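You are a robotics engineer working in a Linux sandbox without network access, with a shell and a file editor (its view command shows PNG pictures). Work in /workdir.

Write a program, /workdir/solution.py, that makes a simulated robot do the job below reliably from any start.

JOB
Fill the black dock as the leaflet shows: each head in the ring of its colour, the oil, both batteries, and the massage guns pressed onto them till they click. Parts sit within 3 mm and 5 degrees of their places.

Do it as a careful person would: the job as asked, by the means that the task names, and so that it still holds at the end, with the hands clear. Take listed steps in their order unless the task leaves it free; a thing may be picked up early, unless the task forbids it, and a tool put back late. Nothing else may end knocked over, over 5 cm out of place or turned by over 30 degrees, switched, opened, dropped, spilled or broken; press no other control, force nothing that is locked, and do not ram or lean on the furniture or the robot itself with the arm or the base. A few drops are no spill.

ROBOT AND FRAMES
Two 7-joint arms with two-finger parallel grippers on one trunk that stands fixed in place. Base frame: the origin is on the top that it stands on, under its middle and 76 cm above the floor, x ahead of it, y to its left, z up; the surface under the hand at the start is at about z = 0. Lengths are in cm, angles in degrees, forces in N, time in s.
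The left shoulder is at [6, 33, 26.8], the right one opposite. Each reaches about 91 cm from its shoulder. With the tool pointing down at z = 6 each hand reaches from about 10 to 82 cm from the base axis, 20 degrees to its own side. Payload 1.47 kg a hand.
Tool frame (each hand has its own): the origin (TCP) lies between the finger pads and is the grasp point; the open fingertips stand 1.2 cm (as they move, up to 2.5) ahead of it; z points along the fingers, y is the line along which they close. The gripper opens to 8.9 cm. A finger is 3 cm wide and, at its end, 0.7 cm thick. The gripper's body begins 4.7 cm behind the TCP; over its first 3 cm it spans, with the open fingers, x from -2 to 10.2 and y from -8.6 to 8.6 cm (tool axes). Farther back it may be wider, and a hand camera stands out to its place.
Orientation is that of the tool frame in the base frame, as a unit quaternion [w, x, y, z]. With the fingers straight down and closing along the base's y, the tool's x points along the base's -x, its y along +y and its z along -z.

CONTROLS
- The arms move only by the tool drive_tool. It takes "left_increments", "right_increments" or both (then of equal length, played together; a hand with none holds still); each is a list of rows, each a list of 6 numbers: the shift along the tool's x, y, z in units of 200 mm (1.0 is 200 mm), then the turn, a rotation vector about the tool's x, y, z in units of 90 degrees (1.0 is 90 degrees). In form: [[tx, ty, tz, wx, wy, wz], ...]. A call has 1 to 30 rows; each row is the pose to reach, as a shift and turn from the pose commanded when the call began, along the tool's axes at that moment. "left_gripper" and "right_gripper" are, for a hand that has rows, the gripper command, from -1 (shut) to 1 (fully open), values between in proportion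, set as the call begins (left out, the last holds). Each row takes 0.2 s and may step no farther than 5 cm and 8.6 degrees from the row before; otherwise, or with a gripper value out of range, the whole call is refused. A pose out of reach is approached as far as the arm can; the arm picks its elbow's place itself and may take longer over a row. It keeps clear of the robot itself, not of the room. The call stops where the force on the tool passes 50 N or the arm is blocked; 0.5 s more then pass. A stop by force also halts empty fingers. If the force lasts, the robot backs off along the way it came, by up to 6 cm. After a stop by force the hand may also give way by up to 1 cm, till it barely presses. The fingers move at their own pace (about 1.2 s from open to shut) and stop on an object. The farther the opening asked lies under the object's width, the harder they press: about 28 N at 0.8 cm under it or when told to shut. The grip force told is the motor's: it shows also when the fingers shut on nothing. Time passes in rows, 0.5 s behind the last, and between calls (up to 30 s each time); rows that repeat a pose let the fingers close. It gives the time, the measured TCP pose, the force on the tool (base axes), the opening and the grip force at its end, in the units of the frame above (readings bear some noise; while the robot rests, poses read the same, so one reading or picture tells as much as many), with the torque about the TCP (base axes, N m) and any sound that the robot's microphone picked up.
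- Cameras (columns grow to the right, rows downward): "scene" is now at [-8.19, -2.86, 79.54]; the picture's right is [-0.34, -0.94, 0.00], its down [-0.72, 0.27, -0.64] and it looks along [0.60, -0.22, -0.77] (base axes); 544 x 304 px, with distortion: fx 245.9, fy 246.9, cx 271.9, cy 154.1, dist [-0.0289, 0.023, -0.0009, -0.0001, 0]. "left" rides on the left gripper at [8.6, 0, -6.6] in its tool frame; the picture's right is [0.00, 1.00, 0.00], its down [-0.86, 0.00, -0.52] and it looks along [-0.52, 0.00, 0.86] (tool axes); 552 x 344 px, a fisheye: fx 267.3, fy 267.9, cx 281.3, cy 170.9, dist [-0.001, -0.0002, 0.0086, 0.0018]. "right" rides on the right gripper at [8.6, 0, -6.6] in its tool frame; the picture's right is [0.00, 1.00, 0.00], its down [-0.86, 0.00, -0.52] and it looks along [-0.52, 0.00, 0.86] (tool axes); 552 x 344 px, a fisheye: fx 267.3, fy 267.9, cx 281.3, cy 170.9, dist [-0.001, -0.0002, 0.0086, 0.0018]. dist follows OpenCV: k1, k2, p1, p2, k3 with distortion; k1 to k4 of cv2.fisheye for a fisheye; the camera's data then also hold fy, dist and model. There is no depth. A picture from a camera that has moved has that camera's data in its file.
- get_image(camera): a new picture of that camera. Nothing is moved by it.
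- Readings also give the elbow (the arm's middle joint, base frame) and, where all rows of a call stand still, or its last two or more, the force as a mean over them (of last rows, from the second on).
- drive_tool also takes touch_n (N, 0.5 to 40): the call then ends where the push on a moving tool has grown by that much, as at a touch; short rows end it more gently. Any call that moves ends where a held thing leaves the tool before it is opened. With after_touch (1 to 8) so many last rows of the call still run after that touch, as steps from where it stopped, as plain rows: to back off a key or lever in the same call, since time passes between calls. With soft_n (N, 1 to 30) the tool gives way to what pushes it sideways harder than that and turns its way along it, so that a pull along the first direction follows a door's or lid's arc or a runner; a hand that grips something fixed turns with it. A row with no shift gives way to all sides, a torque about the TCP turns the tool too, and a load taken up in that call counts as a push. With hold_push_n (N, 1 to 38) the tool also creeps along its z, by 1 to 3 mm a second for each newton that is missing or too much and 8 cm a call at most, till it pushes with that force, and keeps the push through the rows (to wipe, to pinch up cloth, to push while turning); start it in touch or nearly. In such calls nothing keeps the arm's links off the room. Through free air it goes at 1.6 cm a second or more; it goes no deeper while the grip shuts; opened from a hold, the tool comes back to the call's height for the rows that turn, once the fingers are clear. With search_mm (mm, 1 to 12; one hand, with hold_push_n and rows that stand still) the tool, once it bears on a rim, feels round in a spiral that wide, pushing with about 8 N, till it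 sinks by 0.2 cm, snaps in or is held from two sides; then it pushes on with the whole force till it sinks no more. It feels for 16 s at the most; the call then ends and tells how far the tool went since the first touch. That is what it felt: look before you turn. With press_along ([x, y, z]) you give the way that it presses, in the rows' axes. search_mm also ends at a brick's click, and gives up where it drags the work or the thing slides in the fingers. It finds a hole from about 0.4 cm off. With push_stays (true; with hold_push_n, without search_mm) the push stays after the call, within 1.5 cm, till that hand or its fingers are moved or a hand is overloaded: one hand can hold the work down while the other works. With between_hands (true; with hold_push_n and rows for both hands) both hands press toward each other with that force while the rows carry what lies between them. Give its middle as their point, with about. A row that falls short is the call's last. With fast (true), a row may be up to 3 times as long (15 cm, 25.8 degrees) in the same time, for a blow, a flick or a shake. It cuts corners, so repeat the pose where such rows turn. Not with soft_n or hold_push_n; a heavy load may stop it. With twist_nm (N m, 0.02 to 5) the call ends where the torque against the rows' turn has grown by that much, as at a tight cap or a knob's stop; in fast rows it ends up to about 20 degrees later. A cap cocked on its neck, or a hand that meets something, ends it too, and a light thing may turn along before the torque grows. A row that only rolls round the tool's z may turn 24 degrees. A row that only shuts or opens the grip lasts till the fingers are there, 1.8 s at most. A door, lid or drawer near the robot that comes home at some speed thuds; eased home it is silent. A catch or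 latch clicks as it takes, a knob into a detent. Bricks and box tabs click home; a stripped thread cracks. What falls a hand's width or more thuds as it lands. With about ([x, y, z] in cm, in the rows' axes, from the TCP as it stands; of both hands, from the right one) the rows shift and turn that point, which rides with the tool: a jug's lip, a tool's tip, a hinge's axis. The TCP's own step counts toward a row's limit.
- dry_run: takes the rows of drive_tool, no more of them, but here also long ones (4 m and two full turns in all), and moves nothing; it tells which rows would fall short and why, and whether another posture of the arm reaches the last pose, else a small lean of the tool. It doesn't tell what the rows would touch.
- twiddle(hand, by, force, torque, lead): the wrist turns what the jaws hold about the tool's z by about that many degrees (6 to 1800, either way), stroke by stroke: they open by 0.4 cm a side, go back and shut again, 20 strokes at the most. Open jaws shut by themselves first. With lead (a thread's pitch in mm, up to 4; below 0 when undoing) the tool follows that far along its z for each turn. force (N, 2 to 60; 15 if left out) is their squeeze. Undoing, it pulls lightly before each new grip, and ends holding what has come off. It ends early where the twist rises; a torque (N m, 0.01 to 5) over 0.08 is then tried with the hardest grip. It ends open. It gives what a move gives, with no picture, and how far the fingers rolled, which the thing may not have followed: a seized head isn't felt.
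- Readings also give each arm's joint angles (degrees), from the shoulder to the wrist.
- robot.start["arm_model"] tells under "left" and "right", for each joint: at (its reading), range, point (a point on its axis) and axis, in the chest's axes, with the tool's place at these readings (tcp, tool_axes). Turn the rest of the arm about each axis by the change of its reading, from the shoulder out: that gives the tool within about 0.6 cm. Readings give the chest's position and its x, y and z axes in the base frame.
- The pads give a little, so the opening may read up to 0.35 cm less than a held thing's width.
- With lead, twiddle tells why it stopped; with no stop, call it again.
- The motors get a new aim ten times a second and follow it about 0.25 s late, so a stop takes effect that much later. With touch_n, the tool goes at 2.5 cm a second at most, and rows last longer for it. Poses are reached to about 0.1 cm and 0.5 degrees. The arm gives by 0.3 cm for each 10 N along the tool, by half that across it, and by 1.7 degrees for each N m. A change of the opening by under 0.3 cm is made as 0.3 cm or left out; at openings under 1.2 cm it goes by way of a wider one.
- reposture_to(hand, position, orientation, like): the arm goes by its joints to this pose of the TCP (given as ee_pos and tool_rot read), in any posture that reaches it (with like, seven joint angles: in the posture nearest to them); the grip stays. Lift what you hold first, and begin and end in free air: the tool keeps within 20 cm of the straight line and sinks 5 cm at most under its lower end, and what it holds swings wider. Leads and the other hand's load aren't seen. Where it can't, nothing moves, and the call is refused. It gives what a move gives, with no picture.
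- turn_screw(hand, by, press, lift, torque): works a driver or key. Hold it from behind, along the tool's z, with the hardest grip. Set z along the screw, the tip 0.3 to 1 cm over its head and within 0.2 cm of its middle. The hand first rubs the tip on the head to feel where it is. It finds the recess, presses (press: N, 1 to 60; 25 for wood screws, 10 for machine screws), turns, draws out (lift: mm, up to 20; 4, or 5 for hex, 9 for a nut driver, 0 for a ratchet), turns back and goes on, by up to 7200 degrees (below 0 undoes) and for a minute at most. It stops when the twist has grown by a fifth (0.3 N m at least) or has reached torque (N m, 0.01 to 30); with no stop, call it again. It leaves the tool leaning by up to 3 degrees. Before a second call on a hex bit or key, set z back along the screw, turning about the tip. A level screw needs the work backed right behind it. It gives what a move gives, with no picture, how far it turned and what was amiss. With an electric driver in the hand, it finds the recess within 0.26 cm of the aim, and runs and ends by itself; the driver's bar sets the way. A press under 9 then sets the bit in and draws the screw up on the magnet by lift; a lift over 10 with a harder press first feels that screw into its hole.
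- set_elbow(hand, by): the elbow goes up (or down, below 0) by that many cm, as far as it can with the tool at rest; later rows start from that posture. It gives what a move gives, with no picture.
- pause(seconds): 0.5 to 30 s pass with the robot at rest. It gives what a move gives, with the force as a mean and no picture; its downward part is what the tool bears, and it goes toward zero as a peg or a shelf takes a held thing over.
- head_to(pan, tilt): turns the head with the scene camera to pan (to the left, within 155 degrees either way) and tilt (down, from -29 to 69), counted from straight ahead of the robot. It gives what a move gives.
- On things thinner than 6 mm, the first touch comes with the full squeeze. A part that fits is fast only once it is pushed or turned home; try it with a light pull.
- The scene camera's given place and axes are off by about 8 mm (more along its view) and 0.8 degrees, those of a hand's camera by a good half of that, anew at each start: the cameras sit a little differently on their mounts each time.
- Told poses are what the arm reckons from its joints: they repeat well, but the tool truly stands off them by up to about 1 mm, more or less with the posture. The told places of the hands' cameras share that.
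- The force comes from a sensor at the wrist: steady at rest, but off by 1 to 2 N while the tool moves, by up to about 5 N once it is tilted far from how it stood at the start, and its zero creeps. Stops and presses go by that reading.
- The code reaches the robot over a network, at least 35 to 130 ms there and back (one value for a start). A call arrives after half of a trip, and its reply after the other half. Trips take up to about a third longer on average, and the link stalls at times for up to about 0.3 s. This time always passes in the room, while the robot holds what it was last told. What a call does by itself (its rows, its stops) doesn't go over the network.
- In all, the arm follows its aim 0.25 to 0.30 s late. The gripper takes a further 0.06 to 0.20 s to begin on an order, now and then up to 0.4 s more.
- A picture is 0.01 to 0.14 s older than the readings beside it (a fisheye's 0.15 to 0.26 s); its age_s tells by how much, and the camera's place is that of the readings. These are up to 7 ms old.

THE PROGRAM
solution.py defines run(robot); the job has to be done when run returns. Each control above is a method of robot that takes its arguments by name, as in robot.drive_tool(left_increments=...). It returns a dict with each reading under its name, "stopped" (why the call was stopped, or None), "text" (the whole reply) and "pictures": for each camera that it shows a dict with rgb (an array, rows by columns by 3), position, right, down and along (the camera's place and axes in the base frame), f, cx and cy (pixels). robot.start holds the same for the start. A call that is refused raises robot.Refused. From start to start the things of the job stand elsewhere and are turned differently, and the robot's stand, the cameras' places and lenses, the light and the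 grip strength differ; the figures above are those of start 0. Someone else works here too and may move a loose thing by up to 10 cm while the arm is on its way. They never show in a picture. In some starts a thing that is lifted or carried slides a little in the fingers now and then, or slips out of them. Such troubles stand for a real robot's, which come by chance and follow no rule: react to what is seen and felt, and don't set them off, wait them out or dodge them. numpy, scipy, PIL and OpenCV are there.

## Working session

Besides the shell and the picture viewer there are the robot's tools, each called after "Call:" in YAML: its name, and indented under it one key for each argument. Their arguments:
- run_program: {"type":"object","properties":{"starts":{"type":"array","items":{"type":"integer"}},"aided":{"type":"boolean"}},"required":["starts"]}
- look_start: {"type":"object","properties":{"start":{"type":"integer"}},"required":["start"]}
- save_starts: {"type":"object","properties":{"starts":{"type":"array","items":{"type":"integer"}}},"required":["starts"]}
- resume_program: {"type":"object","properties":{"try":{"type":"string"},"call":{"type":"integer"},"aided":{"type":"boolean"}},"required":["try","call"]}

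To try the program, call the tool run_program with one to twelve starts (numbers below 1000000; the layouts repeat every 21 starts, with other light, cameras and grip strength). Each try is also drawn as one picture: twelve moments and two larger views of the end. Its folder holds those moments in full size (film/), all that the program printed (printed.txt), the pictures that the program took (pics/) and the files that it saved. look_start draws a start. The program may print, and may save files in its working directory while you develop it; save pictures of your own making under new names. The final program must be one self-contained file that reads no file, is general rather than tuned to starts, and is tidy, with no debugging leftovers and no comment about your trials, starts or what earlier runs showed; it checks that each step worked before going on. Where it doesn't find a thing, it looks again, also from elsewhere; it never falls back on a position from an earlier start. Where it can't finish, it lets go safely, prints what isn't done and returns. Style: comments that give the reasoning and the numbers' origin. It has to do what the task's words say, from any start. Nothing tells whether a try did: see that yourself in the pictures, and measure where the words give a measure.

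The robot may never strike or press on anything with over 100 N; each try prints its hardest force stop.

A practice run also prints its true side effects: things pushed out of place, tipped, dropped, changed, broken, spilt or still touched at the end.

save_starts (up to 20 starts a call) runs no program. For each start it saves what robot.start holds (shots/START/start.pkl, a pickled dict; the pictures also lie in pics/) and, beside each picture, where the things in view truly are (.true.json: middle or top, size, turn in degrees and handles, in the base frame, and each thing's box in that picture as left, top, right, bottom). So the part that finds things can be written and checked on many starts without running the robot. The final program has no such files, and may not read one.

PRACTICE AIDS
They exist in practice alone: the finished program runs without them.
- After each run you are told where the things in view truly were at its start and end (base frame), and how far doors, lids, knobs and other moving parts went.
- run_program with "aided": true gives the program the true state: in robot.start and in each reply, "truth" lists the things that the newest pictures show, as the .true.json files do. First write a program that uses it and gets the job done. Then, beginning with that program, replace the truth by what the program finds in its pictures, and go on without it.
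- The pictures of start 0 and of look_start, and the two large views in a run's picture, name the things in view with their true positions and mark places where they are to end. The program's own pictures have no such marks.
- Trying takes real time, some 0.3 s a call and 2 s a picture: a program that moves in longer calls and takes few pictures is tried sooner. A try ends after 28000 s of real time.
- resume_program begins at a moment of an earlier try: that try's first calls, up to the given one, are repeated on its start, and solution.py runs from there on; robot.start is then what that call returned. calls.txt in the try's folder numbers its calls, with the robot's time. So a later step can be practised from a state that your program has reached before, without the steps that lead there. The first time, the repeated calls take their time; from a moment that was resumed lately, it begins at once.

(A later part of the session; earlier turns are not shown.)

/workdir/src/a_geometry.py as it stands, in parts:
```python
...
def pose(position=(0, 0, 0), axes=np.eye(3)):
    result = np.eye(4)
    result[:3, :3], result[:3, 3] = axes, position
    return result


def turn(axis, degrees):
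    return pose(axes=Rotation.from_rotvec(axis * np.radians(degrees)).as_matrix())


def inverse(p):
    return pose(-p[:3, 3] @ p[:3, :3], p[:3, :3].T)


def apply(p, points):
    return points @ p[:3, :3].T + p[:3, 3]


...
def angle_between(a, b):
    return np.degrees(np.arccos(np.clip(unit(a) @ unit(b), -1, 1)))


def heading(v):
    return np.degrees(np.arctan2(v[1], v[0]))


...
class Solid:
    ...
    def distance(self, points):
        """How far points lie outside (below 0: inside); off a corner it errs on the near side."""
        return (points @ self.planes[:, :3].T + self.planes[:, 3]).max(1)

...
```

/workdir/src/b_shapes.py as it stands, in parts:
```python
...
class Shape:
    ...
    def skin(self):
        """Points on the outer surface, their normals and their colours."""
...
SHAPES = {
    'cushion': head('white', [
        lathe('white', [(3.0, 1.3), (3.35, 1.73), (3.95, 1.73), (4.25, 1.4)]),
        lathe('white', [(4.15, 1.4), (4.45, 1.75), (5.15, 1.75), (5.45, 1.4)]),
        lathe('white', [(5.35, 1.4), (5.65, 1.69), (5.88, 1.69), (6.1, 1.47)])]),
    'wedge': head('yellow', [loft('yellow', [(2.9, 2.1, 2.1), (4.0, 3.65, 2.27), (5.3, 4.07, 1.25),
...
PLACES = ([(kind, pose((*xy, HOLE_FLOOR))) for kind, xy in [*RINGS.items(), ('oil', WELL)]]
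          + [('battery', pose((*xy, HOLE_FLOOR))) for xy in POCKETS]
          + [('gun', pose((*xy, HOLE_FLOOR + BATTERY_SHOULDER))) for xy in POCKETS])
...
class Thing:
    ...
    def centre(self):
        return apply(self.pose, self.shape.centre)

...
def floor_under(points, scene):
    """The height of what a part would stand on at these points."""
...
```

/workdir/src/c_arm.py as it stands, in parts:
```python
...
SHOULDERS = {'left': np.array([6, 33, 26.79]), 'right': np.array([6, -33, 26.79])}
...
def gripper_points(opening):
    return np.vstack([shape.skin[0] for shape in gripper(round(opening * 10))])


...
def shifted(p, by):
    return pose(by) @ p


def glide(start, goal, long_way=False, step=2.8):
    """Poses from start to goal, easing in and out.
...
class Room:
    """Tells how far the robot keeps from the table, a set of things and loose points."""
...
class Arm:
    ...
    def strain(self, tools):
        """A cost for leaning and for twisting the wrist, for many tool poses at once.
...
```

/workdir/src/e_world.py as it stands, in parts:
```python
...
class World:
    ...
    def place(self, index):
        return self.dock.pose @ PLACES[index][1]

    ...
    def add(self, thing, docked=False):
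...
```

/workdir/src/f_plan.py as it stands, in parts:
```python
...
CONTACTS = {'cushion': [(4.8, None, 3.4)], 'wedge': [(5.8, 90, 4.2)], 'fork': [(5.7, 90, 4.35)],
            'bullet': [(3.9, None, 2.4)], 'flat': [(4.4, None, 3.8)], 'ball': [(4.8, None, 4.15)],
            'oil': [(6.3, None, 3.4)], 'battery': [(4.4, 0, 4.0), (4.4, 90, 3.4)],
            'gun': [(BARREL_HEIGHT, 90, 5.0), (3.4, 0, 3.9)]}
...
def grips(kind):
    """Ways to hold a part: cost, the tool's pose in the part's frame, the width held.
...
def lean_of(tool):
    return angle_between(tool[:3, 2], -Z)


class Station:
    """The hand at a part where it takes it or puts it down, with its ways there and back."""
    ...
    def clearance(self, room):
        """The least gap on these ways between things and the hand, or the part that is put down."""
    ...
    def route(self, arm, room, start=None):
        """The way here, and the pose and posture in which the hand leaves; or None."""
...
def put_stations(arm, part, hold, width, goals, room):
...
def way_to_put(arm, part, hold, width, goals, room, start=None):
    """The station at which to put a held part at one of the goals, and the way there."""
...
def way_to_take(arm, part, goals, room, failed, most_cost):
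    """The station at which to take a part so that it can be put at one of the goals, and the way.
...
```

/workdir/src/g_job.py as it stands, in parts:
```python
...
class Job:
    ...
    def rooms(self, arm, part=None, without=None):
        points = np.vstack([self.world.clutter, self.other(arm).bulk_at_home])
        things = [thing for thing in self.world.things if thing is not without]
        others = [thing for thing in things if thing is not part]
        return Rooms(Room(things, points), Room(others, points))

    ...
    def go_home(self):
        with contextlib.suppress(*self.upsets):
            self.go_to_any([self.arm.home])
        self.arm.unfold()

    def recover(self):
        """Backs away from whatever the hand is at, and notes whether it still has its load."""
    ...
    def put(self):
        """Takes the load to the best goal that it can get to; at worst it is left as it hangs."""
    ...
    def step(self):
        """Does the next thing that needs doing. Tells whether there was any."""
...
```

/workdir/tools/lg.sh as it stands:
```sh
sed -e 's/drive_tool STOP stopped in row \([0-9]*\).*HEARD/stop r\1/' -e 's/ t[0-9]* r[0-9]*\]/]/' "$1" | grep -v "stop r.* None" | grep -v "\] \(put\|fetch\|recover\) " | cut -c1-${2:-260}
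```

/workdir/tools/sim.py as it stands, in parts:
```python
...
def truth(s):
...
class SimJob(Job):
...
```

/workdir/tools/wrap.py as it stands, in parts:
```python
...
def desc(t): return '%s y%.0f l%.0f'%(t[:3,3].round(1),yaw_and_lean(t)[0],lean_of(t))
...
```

```bash
cd /workdir && sh tools/lg.sh runs/027_start92/log.txt 200 | tail -50
```

```text
[c347]  hold 71 gun ['0.95', '0.95', '0.96', '0.95', '0.96'] d [ 0.01  0.06 -0.01] rot [ 0. -0.  0.] w4.96 err[-0.04 -0.05 -0.05] y-0 t0/1
[c351]  hold 72 gun ['0.92', '0.92', '0.98', '0.92', '0.20'] d [ 0.02  0.05 -0.01] rot [ 0.  0. -0.] w4.96 err[0.13 0.23 0.01] y-0 t0/1
[c351]  check [72] cushion 0.76/1 d0.06 a0.1  | oil 0.79/1 d0.18 a1.8  | battery 0.79/1 d0.12 a1.3 err[ 0.1   0.09 -0.12] y-1 t0/0 | battery 0.77/1 d0.15 a0.8 
[c351] lower r gun [ 47.  -17.3  14.6] y-79 l15 c1.40 q[ 10.   0.  17. 124. -17.  61. -64.]
[c353]  feel left 0.95 F [ 0.   0.5 -2.9] off [0.01 0.01 0.95]
[c357]  check [73] dock 0.76/1 d0.02 a0.0 err[0.09 0.01 0.02] y-0 t0/0 | cushion 0.77/1 d0.03 a0.0  | wedge 0.94/1 d0.13 a0.3  | flat 0.92/1 d0.02 a0.0  | oil 0.81/1 d0.12 a0.1  | battery 0.77/1 d0.09
[c357] take r gun [57.7  6.6  8.7] y-86 l0 c1.60 q[ 12.  -1.  18. 120. -15.  66. -64.]
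[c360]  check [74] gun 0.72/1 d0.09 a0.2 err[ 0.04  0.13 -0.05] y0 t0/0 | tray 0.99/1 d0.07 a0.2 
[c362]  feel left -0.03 F [-0.1  0.6  0.1] off [-0.02  0.06 -0.03]
[c366]  hold 75 gun ['0.89', '0.89', '0.88', '0.10', '0.14'] d [-0.04  0.09 -0.01] rot [ 0. -0.  0.] w4.93 err[0.05 0.17 0.04] y0 t0/0
[c369]  hold 76 gun ['0.93', '0.91', '0.92', '0.93', '0.27'] d [ 0.01  0.02 -0.03] rot [-0. -0.  0.] w4.93 err[0.1  0.17 0.  ] y-0 t1/1
[c369]  check [76] fork 0.96/1 d0.01 a0.1  | oil 0.92/1 d0.12 a0.7  | gun 0.88/1 d0.15 a0.4 
[c369] lower r gun [ 61.7 -14.4  14.5] y-80 l0 c1.40 q[  2.  26.  20.  91. -10.  65. -76.]
[c371]  feel left 0.94 F [ 0.2  0.6 -2.4] off [-0.03  0.08  0.94]
[c375]  check [77] wedge 0.90/1 d0.02 a0.4  | fork 0.91/1 d0.05 a0.1  | oil 0.86/1 d0.09 a0.3  | gun 0.89/1 d0.14 a0.1  | gun 0.91/1 d0.21 a0.1 err[0.04 0.2  0.02] y0 t0/0
[c375] press r 9
[c379]  check [78] cushion 0.86/1 d0.04 a0.2  | wedge 0.97/1 d0.09 a0.7  | bullet 1.00/1 d0.07 a0.1  | flat 0.89/1 d0.10 a0.0  | oil 0.90/1 d0.13 a0.1  | gun 0.91/1 d0.20 a0.2 err[-0.01  0.22 -0.05] y
[c381]  feel left 0.78 F [-0.1  0.3  0.7] off [ 0.07 -0.03  0.78]
[c382]    press F [-0.5  0.2  4.2] [ 61.96 -14.43  19.97]
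[c383]    press F [-0.6  0.1  8. ] [ 61.95 -14.4   19.96]
[c384]    press F [-0.6  0.3 11.8] [ 61.97 -14.43  19.96]
[c385]    press F [-0.8 -0.1 15.3] [ 61.97 -14.4   19.95]
[c386]    drive_tool STOP None HEARD snap F [-1.2  0.5 18.3] w 0.0 [ 61.93 -14.43  19.85]
[c386]    press F [-1.2  0.5 18.3] [ 61.93 -14.43  19.85]
[c387]    press F [-0.2  0.5 -0.1] [ 61.68 -14.55  23.45]
[c389]    elbow [  -8.   26.   34.   86.  -15.   72. -163.] [   5.   23.   16.   86.   -6.   71. -168.]
[c389] press r 10
[c390] go_home r 
Looking again: no way to press a gun
[c394] press l 10
[c395] go_home l 
Looking again: no way to press a gun
[c400] go_home r 
[c403] press r 10
[c407]  check [79] wedge 0.90/1 d0.03 a0.5  | fork 0.92/1 d0.10 a0.2  | flat 0.84/1 d0.04 a0.3  | ball 0.97/1 d0.05 a0.1  | oil 0.82/1 d0.03 a0.1  | gun 0.90/1 d0.25 a0.4 err[0.07 0.15 0.09] y-1 t0/0
[c409]  feel left 0.77 F [-0.2  0.1  0.3] off [-0.01 -0.    0.77]
[c410]    press F [-0.8  0.6  4.9] [ 47.12 -17.14  19.98]
[c411]    press F [-1.1 -0.1  9.5] [ 47.21 -17.06  19.97]
[c412]    press F [-1.6  0.2 13.4] [ 47.18 -17.09  19.97]
[c413]    press F [-1.2  0.  17.9] [ 47.17 -17.09  19.95]
[c414]    press F [-0.7  0.3 22.7] [ 47.1  -17.15  19.93]
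[c415]    press F [-0.3  0.4 25.3] [ 47.2  -17.1   19.92]
[c416]    drive_tool STOP None HEARD snap F [-1.9  0.3 29.5] w 0.0 [ 47.1  -17.13  19.85]
[c416]    press F [-1.9  0.3 29.5] [ 47.1  -17.13  19.85]
[c417]    press F [-0.1  0.5  0.1] [ 46.58 -17.35  22.88]
[c418] inspect r 
[c427]  check [80, 81, 82] dock 0.86/2 d0.02 a0.1 err[0.03 0.03 0.02] y-1 t0/0 | cushion 0.77/3 d0.03 a0.1 err[-0.04  0.08 -0.06] y0 t0/0 | wedge 0.82/3 d0.03 a1.0 err[ 0.03  0.03 -0.  ] y0 t0/0 | for
[c427] go_home r 
The dock is filled and both guns have clicked.
[c430] end
```

```bash
cd /workdir && cat tools/sim.py; ls tools; sh tools/lg.sh runs/027_start89/log.txt 200 | grep -n -B8 -A22 "Looking" | cut -c1-230
```

```text
exec(open('/workdir/tools/dev.py').read())
import json
def truth(s):
    seen={}
    for c in ['scene','right','left']:
        for t in json.load(open(f'/workdir/shots/{s}/pics/000_{c}.true.json'))['things']:
            k=kind_of(t['name'])
            if k: seen[k,tuple(t['centre'])]=t
    T=[]
    for (k,_),t in seen.items():
        sh=SHAPES[k]
        if t.get('tilt'):
            if s in(2,14,16): p=[u.pose for u in loadn('016_start%d'%s,16).things if u.kind=='gun' and u.tilt>20][0]
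            else: p=pose(t['centre'])@turn(Z,t['yaw'])@turn(Y,t['tilt'])@turn(Z,180)@pose(-sh.centre)
        else: p=pose(t['centre'])@turn(Z,t['yaw'])@pose(-sh.centre*[1,1,0]-[0,0,t['size'][2]/2])
        if k=='tray': p[2,3]=0
        if k=='leaflet': p=p@pose((0,-1.7,0))
        T.append(Thing(k,p))
    if s==16: T=loadn('016_start16',12).things
    if not any(t.kind=='leaflet' for t in T): T.append(Thing('leaflet',pose((26,-10,0))@turn(Z,90)))
    return T
CLUT=pickle.load(open('/workdir/runs/016_start14/p_016.pkl','rb'))['cluttered']
def ik(side,q,goal):
    lo,hi=JOINT_LOW.copy(),JOINT_HIGH.copy(); JOINT_LOW[:]=-999; JOINT_HIGH[:]=999
    r=follow(side,q,goal); JOINT_LOW[:]=lo; JOINT_HIGH[:]=hi; return r
class Robot:
    class Refused(Exception): pass
    def __init__(s):
        s.q={}; s.t={}; s.w={}; s.n=0
        for side in SHOULDERS: s.reposture_to(side); s.w[side]=8.9
        s.start=s.r()
    def r(s):
        d=dict(stopped=None,time=0); s.n+=1
        for k in s.q:
            x,y,z,w=Rotation.from_matrix(s.t[k][:3,:3]).as_quat()
            d.update({k+'_tool_rot':[w,x,y,z],k+'_ee_pos':s.t[k][:3,3],k+'_joint angles':s.q[k],k+'_width':s.w.get(k,0),k+'_wrist_force':[0,0,0]})
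        return d
    def reposture_to(s,hand,**k):
        q=np.array(Arm.HOMES[hand][1],float); s.t[hand]=hand_pose(Arm.HOMES[hand][0],180); s.q[hand]=ik(hand,q,glide(link_poses(hand,q)[-1]@STRETCHED_TOOL,s.t[hand]))[-1]; return s.r()
    def pause(s,**k): return s.r()
    def set_elbow(s,hand,by):
        el=lambda q:apply(link_poses(hand,q)[3],JOINT_POINTS[3])[2]
        for _ in range(30):
            best=s.q[hand]
            for d in(-3,3):
                q=ik(hand,s.q[hand]+np.eye(7)[2]*d,[s.t[hand]])
                if q and el(q[0])>el(best)+.03: best=q[0]
            if best is s.q[hand]: break
            s.q[hand]=best
        return s.r()
    def drive_tool(s,**k):
        side='left' if 'left_increments' in k else 'right'; rows=np.array(k[side+'_increments'])*([20]*3+[np.pi/2]*3)
        path=list(s.t[side]@nudge(rows))
        for a,b in zip([s.t[side]]+path,path):
            if gap(a,b)[0]>5 or gap(a,b)[1]>8.6: raise s.Refused('row too long %s'%(gap(a,b),))
        if 'touch_n' in k and s.lowering and any(p[2,3]<s.lowering-.1 for p in path):
            for p in path:
                q=ik(side,s.q[side],[p])
                if q and p[2,3]>s.lowering-.1: s.q[side],s.t[side]=q[0],p
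            return dict(s.r(),stopped='touch')
        for p in path:
            q=ik(side,s.q[side],[p])
            if q: s.q[side],s.t[side]=q[0],p
        if side+'_gripper' in k: s.w[side]=max((k[side+'_gripper']+1)/2*8.9,s.between)
        return s.r()
    between=lowering=0
def desc(t): return '(%.0f,%.0f) y%.0f l%.0f%s'%(*t[:2,3],yaw_and_lean(t)[0],lean_of(t),'^' if t[2,0]>.1 else 'v' if t[2,0]<-.1 else '')
def depth(st): return fingertip(st.width)-apply(st.hold,Z*[h for h,_,w in CONTACTS[st.part.kind] if w==st.width][0])[2]
class SimJob(Job):
    def __init__(s,T):
        s.robot=Robot(); Job.__init__(s,s.robot); w=s.world; w.everything=list(T); w.things=list(T); w.cluttered=CLUT; s.trace=[]
        w.dock=[t for t in T if t.kind=='dock'][0]; w.leaflet=[t for t in T if t.kind=='leaflet'][0]; s.right.calibrated=s.left.calibrated=True; w.check=w.aim=lambda *a:True
    def look(s):
        if s.arm.load: s.arm.load.pose=s.arm.tool@s.arm.hold
    def glance(s,t): s.look(); return True
    def survey(s):
        for t in s.lost: s.world.add(t)
    def inspect(s): s.inspected=True
    def press(s,i): s.clicked.add(i)
    def take(s,st,path):
        s.robot.between=st.width; s.trace.append('%s d%.1f %s %s c%.1f'%(st.part.kind,depth(st),s.arm.side[0],desc(st.tool),st.clearance(s.rooms(s.arm,st.part).others))); Job.take(s,st,path)
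    def lower(s,st,docking):
        s.trace[-1]+=' -> %s%s c%.1f q%s'%('DOCK' if docking else 'stand' if st.where[2,2]>.9 else 'lay',desc(st.tool),st.clearance(s.rooms(s.arm).others),s.arm.joints[[2,4,5]].round()); s.robot.lowering=st.tool[2,3]; Job.lower(s,st,docking); s.robot.between=s.robot.lowering=0
    def go(s,until=None,most=3):
        bad=0
        while s.task is not None and (until is None or s.task==until) and bad<most:
            try: s.step(); s.upsets_in_a_row=0
            except s.upsets as u: s.trace.append('!! %s'%u); bad+=1; s.upsets_in_a_row+=1; s.recover()
if __name__=='__main__':
  for s in map(int,sys.argv[1:]):
    j=SimJob(truth(s)); t0=time.time(); j.go()
    print('%d %.0fs undone %s'%(s,time.time()-t0,j.undone),' '.join(t[:3]+t.split()[1][1:] for t in j.trace if t[0]!='!'),*[t for t in j.trace if t[0]=='!' or 'DOCK' not in t or ' l (' in t or 'c0.' in t[:t.index('->')][-6:-2]+'' and float(t[:t.index('->')].split('c')[-1])<.6 or any(' l%d'%k in t for k in range(20,100))],sep='\n    ',flush=True)
def from_saved(run,n):
    D=pickle.load(open(glob.glob('/workdir/runs/%s*'%run)[0]+'/p_%03d.pkl'%n,'rb')); T=[Thing(k,p) for k,p,_ in D['things']]
    j=SimJob(T); j.world.dock.riders=[t for t,(k,p,r) in zip(T,D['things']) if r]; j.world.cluttered=D['cluttered']
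    s=D['side']; j.robot.q[s],j.robot.t[s],j.robot.w[s]=D['joints'],D['tool'],D['opening']; j.arm=getattr(j,s); j.arm.call('pause')
    if D['load']: j.arm.load,j.arm.hold,j.arm.width=Thing(D['load'],D['tool']@D['hold']),D['hold'],D['opening']
    return j
base.py
build.sh
collect.py
dev.py
e1.py
e2.py
e3.py
ed.py
laid.py
lay.py
lg.sh
meas.py
mont.py
moves.py
pk.py
rect.py
shapefit.py
shapefit2.py
shapes0.py
sim.py
slides.py
t1.py
t_fix.py
t_hold.py
t_hold2.py
t_holds.py
t_lab.py
t_leaf.py
t_plan.py
t_put.py
t_put2.py
t_put3.py
t_rings.py
t_search.py
topview.py
vis0.py
wrap.py
wrong.py
112-[c207] lower r oil [ 52.  -26.9   8.1] y-141 l60 c0.95 q[  16.    2.  -20.  149.  116.   42. -149.]
113-[c209]  feel left 0.64 F [ 0.9  0.  -0.1] off [ 0.07 -0.01  0.64]
114-[c213]  check [47] dock 0.85/1 d0.03 a0.0 err[-0.   -0.12  0.02] y-1 t0/0 | cushion 0.79/1 d0.04 a0.1  | wedge 0.89/1 d0.05 a0.2  | fork 0.97/1 d0.08 a0.4  | bullet 1.00/1 d0.06 a0.1  | flat 0.92/1 d0
115-[c213] take r battery [ 57.  -66.8   5.4] y8 l45 c0.22 q[  10.   -4.  -24.  157.  108.   46. -151.]
116-[c217]  check [48] battery 0.96/1 d0.13 a1.8 err[ 0.01  0.08 -0.09] y-2 t0/0 | gun 0.87/1 d0.36 a2.2  | tray 0.43/1 d0.41 a1.1 
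117-[c219]  feel left -0.01 F [ 0.9 -0.1 -0.1] off [0.02 0.04 0.01]
118-[c223]  hold 49 battery ['0.74', '0.73', '0.79', '0.74', '0.79'] d [-0.04  0.01 -0.05] rot [-0.  0.  0.] w3.38 err[-0.02 -0.   -0.02] y-1 t0/1
119-[c224]    elbow [-13.  30. -30. 114.  92.  42.  63.] [-24.  27. -17. 114.  87.  37.  63.]
120:Looking again: stopped in row 5 (right hand): the held thing left the tool; the commanded pose is now the measured one
121-[c229] survey r 
122-[c238]  search [50, 51, 52] [ 59. -67.   3.] not:  hunches []
123-      found battery 0.86 [ 59.6  -73.3    2.11] yaw 86 tilt 107 err[-0.1  -0.   -0.09] y1 t107/107 
124-[c238]  check [50, 51, 52] gun 0.83/2 d0.12 a1.5 err[ 0.09 -0.11 -0.05] y-1 t0/0 | tray 0.70/3 d0.11 a1.0 err[-0.07  0.06 -0.05] y-1 t0/0 | battery 0.86/3 d0.00 a0.0 err[-0.1  -0.   -0.09] y1 t107/107
125-[c238] take r battery [ 59.5 -74.1   3.6] y85 l2 c1.11 q[-32.  33.   2.  75.   3.  71. -78.]
126-[c242]  check [53] gun 0.99/1 d0.08 a0.1  | battery 0.93/1 d0.15 a3.5 err[-0.12  0.11 -0.18] y2 t103/107
127-[c244]  feel left -0.11 F [ 0.6  0.1 -0.6] off [-0.02  0.04 -0.11]
128-[c248]  hold 54 battery ['0.52', '0.52', '0.52', '0.49', '0.53'] d [0.05 0.1  0.07] rot [-0.  0.  0.] w3.99 err[-0.07  0.08 -0.3 ] y2 t104/108
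129-[c252]  hold 55 battery ['0.70', '0.70', '0.79', '0.68', '0.79'] d [-0.   -0.01 -0.07] rot [-0. -0.  0.] w3.99 err[-0.03 -0.07 -0.02] y57 t90/91
130-[c252]  check [55] 
131-[c252] lower r battery [ 46.2 -67.8   3.3] y-150 l15 c0.64 SPOT q[-53.  22.   8. 118.  19.  38. -90.]
132-[c254]  feel left 0.84 F [0.  0.2 0. ] off [-0.    0.    0.84]
133-[c258]  check [56] battery 0.90/1 d0.22 a4.1 err[-0.11 -0.11 -0.2 ] y-0 t86/90
134-[c258] go_home r 
135-[c261] take r battery [ 46.5 -67.7   2.7] y-151 l4 c0.14 q[-25.  -6.   5. 102.   0.  84. -20.]
136-[c264]  check [57] battery 0.89/1 d0.06 a2.9 err[-0.06 -0.11 -0.17] y-1 t89/90
137-[c266]  feel left -0.02 F [ 0.3 -0.3 -0.2] off [ 0.04  0.05 -0.02]
138-[c270]  hold 58 battery ['0.78', '0.78', '0.78', '0.78', '0.80'] d [ 0.    0.09 -0.22] rot [-0. -0.  0.] w3.99 err[ 0.04 -0.08  0.03] y-59 t89/90
139-[c274]  hold 59 battery ['0.76', '0.76', '0.74', '0.74', '0.75'] d [ 0.03 -0.05  0.06] rot [-0. -0.  0.] w3.99 err[-0.03 -0.02 -0.01] y-30 t90/91
140-[c274]  check [59] gun 0.91/1 d0.21 a0.7  | tray 0.73/1 d0.66 a2.7 
141-[c274] lower r battery [ 46.  -56.8   2.7] y90 l0 c0.33 SPOT q[-12.  15. -19. 129.   8.  38.  53.]
142-[c276]  feel left 0.84 F [ 0.2 -0.1 -0.2] off [ 0.02 -0.02  0.84]
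```

```bash
cd /workdir && cat > tools/t_lying.py <<'E'
__name__='x'
exec(open('/workdir/tools/sim.py').read())
kinds=sys.argv[1].split(','); N=int(sys.argv[2]); V=len(sys.argv)>3
def case(kind,seed):
    rng=np.random.default_rng(seed); s=int(rng.choice([0,1,3,4,5,7,8,9,10,11,12,15,17,18,19,20]))
    j=SimJob(truth(s)); w=j.world; index=[k for k,_ in PLACES].index(kind)+(int(rng.integers(2)) if kind in('gun','battery') else 0)
    for i in range(index):
        p=[t for t in w.loose_parts if t.kind==PLACES[i][0]][0]; p.pose=w.place(i); w.dock.riders=w.dock.riders+[p]; j.clicked.add(i)
    part=[t for t in w.loose_parts if t.kind==kind][0]; others=[t for t in w.things if t is not part]; sh=part.shape; a0=part.centre; a1=w.place(index)[:3,3]
    for _ in range(999):
        rest=sh.rests[1+rng.integers(len(sh.rests)-1)]; c=a0+(a1-a0)*rng.random()+rng.normal(0,6,3); c[2]=0
        p=pose(c)@turn(Z,rng.uniform(0,360))@pose(-apply(rest,sh.centre))@rest; C=apply(p,sh.corners); f=floor_under(C,others)
        if f.min()!=f.max() or C[:,0].max()>73: continue
        p=shifted(p,Z*(f[0]-C[:,2].min())); P=apply(p,sh.skin[0])
        if all(o.distance(P).min()>-0.02 for o in others): break
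    part.pose=p; t0=time.time(); d='%s seed %d lay %d at (%.0f,%.0f) floor %.1f tilt %.0f'%(kind,seed,s,*part.centre[:2],f[0],part.tilt)
    bad=0
    while j.task==index and len(j.trace)<9 and bad<3 and part not in w.dock.riders:
        try: j.step(); j.upsets_in_a_row=0
        except j.upsets as u: j.trace.append('!! %s'%u); bad+=1; j.upsets_in_a_row+=1; j.recover()
    ok=part in w.dock.riders or (part.tilt<5)
    print('OK  ' if ok else 'FAIL',d,len(j.trace),'%.0fs'%(time.time()-t0),' '.join('!' if t[0]=='!' else t.split()[0][:2]+':'+(t.split('-> ')[1][:3] if '->' in t else '?') for t in j.trace),flush=True)
    if V: print('     '+'\n     '.join(j.trace))
for kind in kinds:
    for seed in (range(N) if N>0 else [-N]): case(kind,seed)
E
export OMP_NUM_THREADS=1; (timeout 560 python tools/t_lying.py fork,wedge,bullet 5 > /tmp/l1.txt 2>&1 &) ; timeout 560 python tools/t_lying.py cushion,flat,ball,oil,battery,gun 4 > /tmp/l2.txt 2>&1; cat /tmp/l1.txt /tmp/l2.txt
```

```text
OK   fork seed 0 lay 18 at (62,-14) floor 2.8 tilt 95 2 8s fo:lay fo:DOC
OK   fork seed 1 lay 9 at (58,-13) floor 2.8 tilt 95 1 2s fo:DOC
OK   fork seed 2 lay 18 at (59,-16) floor 2.8 tilt 95 1 2s fo:DOC
OK   fork seed 3 lay 17 at (48,-1) floor 0.0 tilt 95 3 7s fo:lay fo:sta fo:DOC
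OK   fork seed 4 lay 15 at (59,-26) floor 2.8 tilt 95 3 5s fo:lay fo:sta fo:DOC
FAIL wedge seed 0 lay 18 at (57,-24) floor 2.8 tilt 88 9 42s we:lay we:lay we:lay we:lay we:lay we:lay we:lay we:lay we:?
OK   wedge seed 1 lay 9 at (65,-25) floor 2.8 tilt 88 1 5s we:DOC
FAIL wedge seed 2 lay 18 at (54,-22) floor 2.8 tilt 88 9 42s we:lay we:lay we:lay we:lay we:lay we:lay we:lay we:lay we:?
FAIL wedge seed 3 lay 17 at (67,-60) floor 0.0 tilt 88 6 40s bu:sta gu:sta ba:sta ! ! !
FAIL wedge seed 4 lay 15 at (64,-37) floor 0.0 tilt 88 6 8s oi:sta bu:sta gu:sta ! ! !
FAIL bullet seed 0 lay 18 at (63,-28) floor 2.8 tilt 90 9 46s bu:lay bu:lay bu:lay bu:lay bu:lay bu:lay bu:lay bu:lay bu:?
OK   bullet seed 1 lay 9 at (69,-36) floor 0.0 tilt 90 2 19s bu:sta bu:DOC
OK   bullet seed 2 lay 18 at (51,-28) floor 2.8 tilt 90 2 17s bu:sta bu:DOC
OK   bullet seed 3 lay 17 at (69,-46) floor 0.0 tilt 90 2 10s bu:lay bu:DOC
OK   bullet seed 4 lay 15 at (68,-16) floor 0.0 tilt 90 3 22s bu:lay bu:sta bu:DOC
FAIL cushion seed 0 lay 18 at (61,-47) floor 0.4 tilt 180 7 61s gu:sta bu:sta oi:sta we:sta ! ! !
OK   cushion seed 1 lay 9 at (69,-36) floor 0.0 tilt 90 2 11s cu:lay cu:DOC
FAIL cushion seed 2 lay 18 at (66,-53) floor 0.4 tilt 180 6 32s we:sta gu:sta ba:sta ! ! !
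OK   cushion seed 3 lay 17 at (60,-31) floor 2.8 tilt 180 2 16s cu:lay cu:DOC
FAIL flat seed 0 lay 18 at (67,4) floor 0.4 tilt 180 5 27s ba:sta gu:sta ! ! !
FAIL flat seed 1 lay 9 at (62,-32) floor 0.0 tilt 180 4 17s oi:sta ! ! !
OK   flat seed 2 lay 18 at (57,-1) floor 0.4 tilt 90 4 29s ba:sta gu:sta fl:lay fl:DOC
FAIL flat seed 3 lay 17 at (61,26) floor 0.0 tilt 180 3 10s ! ! !
OK   ball seed 0 lay 18 at (60,-2) floor 0.4 tilt 72 3 20s gu:sta ba:lay ba:DOC
FAIL ball seed 1 lay 9 at (55,-33) floor 0.0 tilt 72 4 18s oi:sta ! ! !
OK   ball seed 2 lay 18 at (44,-5) floor 0.0 tilt 72 2 10s ba:lay ba:DOC
OK   ball seed 3 lay 17 at (65,-2) floor 0.4 tilt 72 2 10s gu:sta ba:DOC
OK   oil seed 0 lay 18 at (44,-39) floor 0.0 tilt 90 1 5s oi:DOC
OK   oil seed 1 lay 9 at (64,-16) floor 2.8 tilt 90 2 6s oi:lay oi:DOC
OK   oil seed 2 lay 18 at (48,-37) floor 0.0 tilt 90 1 7s oi:DOC
OK   oil seed 3 lay 17 at (59,-45) floor 0.0 tilt 90 3 8s gu:sta oi:lay oi:DOC
OK   battery seed 0 lay 18 at (57,13) floor 0.4 tilt 90 3 10s gu:sta ba:sta ba:DOC
OK   battery seed 1 lay 9 at (50,19) floor 0.0 tilt 90 3 6s gu:sta ba:sta ba:DOC
OK   battery seed 2 lay 18 at (62,-53) floor 0.4 tilt 90 4 10s ba:lay ba:lay ba:sta ba:DOC
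OK   battery seed 3 lay 17 at (48,-41) floor 0.0 tilt 90 4 11s ba:lay ba:lay ba:sta ba:DOC
OK   gun seed 0 lay 18 at (42,-0) floor 0.0 tilt 90 1 2s gu:DOC
OK   gun seed 1 lay 9 at (50,10) floor 0.0 tilt 90 2 4s gu:lay gu:DOC
OK   gun seed 2 lay 18 at (49,-37) floor 0.0 tilt 90 1 1s gu:DOC
OK   gun seed 3 lay 17 at (61,-52) floor 0.0 tilt 90 1 1s gu:DOC
```

```bash
cd /workdir && cat > /tmp/d.py <<'E'
exec(open('/workdir/tools/dev.py').read())
room=Room([],np.array([[500.,0,0]]))
for kind in 'wedge fork bullet flat cushion ball battery oil'.split():
    sh=SHAPES[kind]
    for rest in sh.rests[1:]:
        p=shifted(rest,-Z*apply(rest,sh.corners)[:,2].min()); t=Thing(kind,p); best={}
        for cost,grip,width in grips(kind):
            tool=p@grip
            if lean_of(tool)<62 and abs(tool[2,1])<.45:
                st=Station(t,p,inverse(grip),width,True)
                c=min(apply(tool,gripper_points(w))[:,2].min() for w in(width,st.opening)); own=t.distance(apply(tool,gripper_points(st.opening))).min()
                up=angle_between(grip[:3,2],-Z)   # lean needed to stand it
                k=int(round(up))
                if own>.25 and c>best.get(k,(-9,))[0]: best[k]=(round(c,2),int(lean_of(tool)),cost)
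        print(kind,'tilt %.0f'%t.tilt,'contact z',[round(apply(p,Z*h)[2],2) for h,_,_ in CONTACTS[kind]],sorted(best.items()))
E
python /tmp/d.py | sed -e 's/np.float64//g'
```

```text
wedge tilt 88 contact z [(1.22)] [(30, ((0.5), 58, 170)), (45, ((0.52), 43, 170)), (60, ((0.59), 28, 170)), (75, ((0.7), 13, 170)), (90, ((0.76), 2, 170)), (105, ((0.67), 17, 170)), (120, ((0.58), 32, 170)), (135, ((0.51), 47, 170))]
fork tilt 95 contact z [(0.86)] [(45, ((0.15), 50, 170)), (60, ((0.19), 35, 170)), (75, ((0.29), 20, 170)), (90, ((0.39), 5, 170)), (105, ((0.36), 10, 170)), (120, ((0.25), 25, 170)), (135, ((0.17), 40, 170))]
bullet tilt 90 contact z [(1.2)] [(30, ((0.48), 60, 170)), (45, ((0.49), 45, 170)), (60, ((0.56), 30, 170)), (75, ((0.66), 15, 170)), (90, ((0.75), 0, 170)), (105, ((0.66), 15, 170)), (120, ((0.56), 30, 170)), (135, ((0.49), 45, 170))]
flat tilt 90 contact z [(1.88)] [(30, ((1.16), 60, 170)), (45, ((1.17), 45, 170)), (60, ((1.24), 30, 170)), (75, ((1.34), 15, 170)), (90, ((1.43), 0, 170)), (105, ((1.34), 15, 170)), (120, ((1.24), 30, 170)), (135, ((1.17), 45, 170))]
flat tilt 180 contact z [(0.77)] [(120, ((0.05), 60, 170)), (135, ((0.07), 45, 170))]
cushion tilt 90 contact z [(1.75)] [(30, ((1.03), 60, 170)), (45, ((1.04), 45, 170)), (60, ((1.11), 30, 170)), (75, ((1.21), 15, 170)), (90, ((1.3), 0, 170)), (105, ((1.21), 15, 170)), (120, ((1.11), 30, 170)), (135, ((1.04), 45, 170))]
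cushion tilt 180 contact z [(1.3)] [(120, ((0.58), 60, 170)), (135, ((0.6), 45, 170))]
ball tilt 72 contact z [(2.09)] [(15, ((1.37), 57, 170)), (30, ((1.39), 42, 170)), (45, ((1.47), 27, 170)), (60, ((1.58), 12, 170)), (75, ((1.62), 3, 170)), (90, ((1.53), 18, 170)), (105, ((1.44), 33, 170)), (120, ((1.38), 48, 170))]
battery tilt 90 contact z [(1.99), (1.99)] [(30, ((1.28), 60, 170)), (45, ((1.29), 45, 170)), (60, ((1.36), 30, 170)), (75, ((1.46), 15, 170)), (90, ((1.54), 0, 170)), (105, ((1.46), 15, 170)), (120, ((1.36), 30, 170)), (135, ((1.29), 45, 170))]
battery tilt 90 contact z [(1.69), (1.69)] [(30, ((0.98), 60, 170)), (45, ((0.99), 45, 170)), (60, ((1.06), 30, 170)), (75, ((1.16), 15, 170)), (90, ((1.24), 0, 170)), (105, ((1.16), 15, 170)), (120, ((1.06), 30, 170)), (135, ((0.99), 45, 170))]
oil tilt 90 contact z [(1.7)] [(30, ((0.98), 60, 170)), (45, ((0.99), 45, 170)), (60, ((1.06), 30, 170)), (75, ((1.16), 15, 170)), (90, ((1.25), 0, 170)), (105, ((1.16), 15, 170)), (120, ((1.06), 30, 170)), (135, ((0.99), 45, 170))]
```

```bash
cd /workdir && export OMP_NUM_THREADS=1; (python tools/t_lying.py wedge -3 v > /tmp/l1.txt;  python tools/t_lying.py ball -1 v >> /tmp/l1.txt; python tools/t_lying.py flat -3 v >> /tmp/l1.txt ) & python tools/t_lying.py wedge,bullet 1 v; wait; cat /tmp/l1.txt
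```

```text
FAIL wedge seed 0 lay 18 at (57,-24) floor 2.8 tilt 88 9 39s we:lay we:lay we:lay we:lay we:lay we:lay we:lay we:lay we:?
     wedge d0.7 r (57,-27) y100 l2 c0.5 -> lay(48,-1) y150 l2 c0.5 q[ 28. -20.  43.]
     wedge d0.7 r (48,-1) y150 l2 c0.5 -> lay(45,10) y-60 l2 c0.5 q[ 46. -34.  53.]
     wedge d0.7 r (45,10) y-60 l2 c0.5 -> lay(48,-1) y150 l2 c0.5 q[-19.   9.  42.]
     wedge d0.7 r (48,-1) y150 l2 c0.5 -> lay(45,10) y-60 l2 c0.5 q[ 46. -34.  53.]
     wedge d0.7 r (45,10) y-60 l2 c0.5 -> lay(48,-1) y150 l2 c0.5 q[-19.   9.  42.]
     wedge d0.7 r (48,-1) y150 l2 c0.5 -> lay(45,10) y-60 l2 c0.5 q[ 46. -34.  53.]
     wedge d0.7 r (45,10) y-60 l2 c0.5 -> lay(48,-1) y150 l2 c0.5 q[-19.   9.  42.]
     wedge d0.7 r (48,-1) y150 l2 c0.5 -> lay(45,10) y-60 l2 c0.5 q[ 46. -34.  53.]
     wedge d0.7 r (45,10) y-60 l2 c0.5
FAIL bullet seed 0 lay 18 at (63,-28) floor 2.8 tilt 90 9 47s bu:lay bu:lay bu:lay bu:lay bu:lay bu:lay bu:lay bu:lay bu:?
     bullet d0.8 r (63,-28) y-170 l0 c0.4 -> lay(50,-72) y-150 l0 c0.4 q[-1.  0. 48.]
     bullet d0.7 r (50,-72) y-150 l0 c0.5 -> lay(46,-64) y-150 l0 c0.5 q[-8.  4. 41.]
     bullet d0.7 r (46,-64) y-150 l0 c0.5 -> lay(50,-72) y-150 l0 c0.5 q[-9.  6. 49.]
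     bullet d0.7 r (50,-72) y-150 l0 c0.5 -> lay(46,-64) y-150 l0 c0.5 q[-8.  4. 41.]
     bullet d0.7 r (46,-64) y-150 l0 c0.5 -> lay(50,-72) y-150 l0 c0.5 q[-9.  6. 49.]
     bullet d0.7 r (50,-72) y-150 l0 c0.5 -> lay(46,-64) y-150 l0 c0.5 q[-8.  4. 41.]
     bullet d0.7 r (46,-64) y-150 l0 c0.5 -> lay(50,-72) y-150 l0 c0.5 q[-9.  6. 49.]
     bullet d0.7 r (50,-72) y-150 l0 c0.5 -> lay(46,-64) y-150 l0 c0.5 q[-8.  4. 41.]
     bullet d0.7 r (46,-64) y-150 l0 c0.5
FAIL wedge seed 3 lay 17 at (67,-60) floor 0.0 tilt 88 6 40s bu:sta gu:sta ba:sta ! ! !
     bullet d1.9 r (66,-50) y178 l15^ c1.0 -> stand(46,-48) y120 l15^ c1.1 q[ -6. -25.  23.]
     gun d2.6 r (57,-58) y88 l15v c1.6 -> stand(46,-64) y150 l15v c1.6 q[-6.  1. 71.]
     battery d2.6 r (57,-68) y178 l0 c1.6 -> stand(50,-44) y-150 l0 c1.4 q[ 4. -1. 39.]
     !! no way to take the wedge
     !! no way to take the wedge
     !! no way to take the wedge
FAIL ball seed 1 lay 9 at (55,-33) floor 0.0 tilt 72 4 19s oi:sta ! ! !
     oil d2.6 r (58,-39) y135 l0 c1.3 -> stand(46,-64) y135 l0 c1.6 q[-6.  2. 45.]
     !! no way to take the ball
     !! no way to take the ball
     !! no way to take the ball
FAIL flat seed 3 lay 17 at (61,26) floor 0.0 tilt 180 3 11s ! ! !
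     !! no way to take the flat
     !! no way to take the flat
     !! no way to take the flat
```

```bash
cd /workdir && cat > /tmp/d2.py <<'E'
import sys; sys.argv=['x','wedge','0']
exec(open('/workdir/tools/t_lying.py').read().replace("    print('OK  '","    globals().update(J=j,PART=part)\n    print('OK  '").replace('len(j.trace)<9','len(j.trace)<STEPS'))
def why(kind,seed,steps):
    global STEPS; STEPS=steps; case(kind,seed); j=J; part=PART; arm=j.right
    if arm.load: j.put()
    j.go_home(); j.was_lying=True; room=j.rooms(arm,part); print('part at',part.centre,'axis',part.pose[:3,2])
    goals=j.goals(arm,part,'stand',room); print('goals',len(goals.poses),{tuple(p[:2,3].round()) for p in goals.poses})
    for cost,grip,width in grips(kind):
        tool=part.pose@grip
        if lean_of(tool)<62 and abs(tool[2,1])<.45 and angle_between(grip[:3,2],-Z)<62:
            st=Station(part,part.pose,inverse(grip),width,True); c=st.clearance(room.others)
            if c<=.12: continue
            r=st.route(arm,room); q=ik('right',arm.joints,glide(arm.tool,tool)); q2=ik('right',arm.joints,glide(arm.tool,tool,True))
            ps=list(itertools.islice(put_stations(arm,part,st.hold,width,goals,room),12))
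            print(cost,desc(tool),'c%.2f'%c,'strain %.0f'%arm.strain(tool)[0],'route',bool(r),q and q[-1].round(),q2 and q2[-1].round(),'puts',len(ps),r and bool(way_to_put(arm,part,st.hold,width,goals,room,r[1])))
why('wedge',0,1); why('bullet',0,1)
E
OMP_NUM_THREADS=1 python /tmp/d2.py | sed -e 's/np.float64//g' | cut -c1-230
```

```text
Traceback (most recent call last):
  File "/tmp/d2.py", line 2, in <module>
    exec(open('/workdir/tools/t_lying.py').read().replace("    print('OK  '","    globals().update(J=j,PART=part)\n    print('OK  '").replace('len(j.trace)<9','len(j.trace)<STEPS'))
    ~~~~^^^^^^^^^^^^^^^^^^^^^^^^^^^^^^^^^^^^^^^^^^^^^^^^^^^^^^^^^^^^^^^^^^^^^^^^^^^^^^^^^^^^^^^^^^^^^^^^^^^^^^^^^^^^^^^^^^^^^^^^^^^^^^^^^^^^^^^^^^^^^^^^^^^^^^^^^^^^^^^^^^^^^^^^^^^^^
  File "<string>", line 26, in <module>
  File "<string>", line 18, in case
NameError: name 'STEPS' is not defined
```

```bash
cd /workdir && sed -i "s/^import sys; sys.argv=\['x','wedge','0'\]/import sys; sys.argv=['x','wedge','0']; STEPS=0/" /tmp/d2.py && OMP_NUM_THREADS=1 python /tmp/d2.py | sed -e 's/np.float64//g' | cut -c1-230
```

```text
FAIL wedge seed 0 lay 18 at (57,-24) floor 2.8 tilt 88 0 0s 
FAIL wedge seed 0 lay 18 at (57,-24) floor 2.8 tilt 88 1 5s we:?
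part at [46.   -0.    1.13] axis [ 0.87 -0.5   0.03]
goals 96 {((46.0), (8.0)), ((46.0), (-48.0)), ((42.0), (12.0)), ((50.0), (-72.0)), ((46.0), (-68.0)), ((42.0), (8.0)), ((46.0), (-52.0)), ((46.0), (-40.0))}
FAIL bullet seed 0 lay 18 at (63,-28) floor 2.8 tilt 90 1 6s bu:?
part at [ 50.  -72.    1.2] axis [0.87 0.5  0.  ]
goals 96 {((42.0), (-64.0)), ((46.0), (-60.0)), ((46.0), (-48.0)), ((46.0), (-64.0)), ((46.0), (-52.0)), ((42.0), (-60.0)), ((46.0), (-40.0)), ((46.0), (-56.0))}
120 (51,-72) y30 l30^ c0.15 strain 66 route False [-17.  50. -20.  81. -12.  66. 124.] [ -36.   49.    6.   80.  -33.   71. -225.] puts 0 None
170 (51,-72) y30 l30^ c0.55 strain 66 route False [-17.  50. -20.  81. -12.  66. 124.] [ -36.   48.    6.   80.  -33.   71. -225.] puts 0 None
170 (51,-71) y30 l45^ c0.49 strain 106 route False [-14.  61. -22.  66. -19.  81. 128.] [ -30.   59.    7.   65.  -41.   88. -222.] puts 12 None
120 (51,-71) y30 l60^ c0.13 strain inf route False [-13.  77. -24.  44. -24.  98. 128.] [ -24.   76.    4.   42.  -49.  105. -225.] puts 12 None
170 (52,-71) y30 l60^ c0.48 strain inf route False [-13.  77. -24.  43. -24.  99. 128.] [ -24.   76.    4.   41.  -49.  105. -225.] puts 12 None
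120 (51,-72) y-150 l30v c0.16 strain 39 route False [-27.  49.  -7.  80. -23.  68. -50.] [ -7.  55. -35.  81.   2.  65. 296.] puts 8 None
170 (51,-72) y-150 l30v c0.56 strain 39 route False [-27.  48.  -7.  80. -23.  68. -50.] [ -7.  54. -35.  81.   2.  65. 296.] puts 8 None
```

```bash
cd /workdir && cat > /tmp/d3.py <<'E'
__name__='x'
exec(open('/workdir/tools/sim.py').read())
kind=sys.argv[1]
for bearing in map(float,sys.argv[2:]):
  print('bearing',bearing,'dirs',list(range(0,360,30)))
  for reach in (38,44,50,56):
    row=[]
    for d in range(0,360,30):
        T=[t for t in truth(18) if t.kind in('leaflet','dock',kind)]; part=[t for t in T if t.kind==kind][0]; [t for t in T if t.kind=='dock'][0].pose=pose((75,-20,0))
        j=SimJob(T); j.world.cluttered=np.zeros((0,3)); sh=part.shape; rest=sh.rests[1]; c=SHOULDERS['right']*(1,1,0)+reach*apply(turn(Z,bearing),X)
        p=pose(c)@turn(Z,bearing+d-heading(rest[:3,2]))@pose(-apply(rest,sh.centre))@rest; part.pose=shifted(p,-Z*apply(p,sh.corners)[:,2].min())
        j.was_lying=True; room=j.rooms(j.right,part); goals=j.goals(j.right,part,'stand',room)
        plan=way_to_take(j.right,part,goals,room,[],np.inf)
        row.append('%4s'%('l%.0f'%lean_of(plan[0].tool) if plan else '.'))
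    print(reach,*row,flush=True)
E
export OMP_NUM_THREADS=1; (python /tmp/d3.py wedge -30 > /tmp/l1.txt &) ; python /tmp/d3.py wedge 35; sleep 20; cat /tmp/l1.txt
```

```text
bearing 35.0 dirs [0, 30, 60, 90, 120, 150, 180, 210, 240, 270, 300, 330]
38  l28  l28    .    .    .    .    .    .    .    .  l28  l28
44    .    .  l43    .    .    .    .    .  l43  l28  l28    .
50    .    .    .  l43    .    .    .  l43  l43  l28  l28    .
56    .    .    .  l43  l43    .    .  l43  l43  l43    .    .
bearing -30.0 dirs [0, 30, 60, 90, 120, 150, 180, 210, 240, 270, 300, 330]
38    .  l43  l43  l43  l43    .    .    .    .  l43  l43  l43
44    .    .  l43  l43  l43    .    .    .    .  l43  l43    .
50    .    .    .  l43  l43  l43    .    .  l43  l43    .    .
56    .    .    .  l43  l43  l43    .  l43  l43  l43    .    .
```

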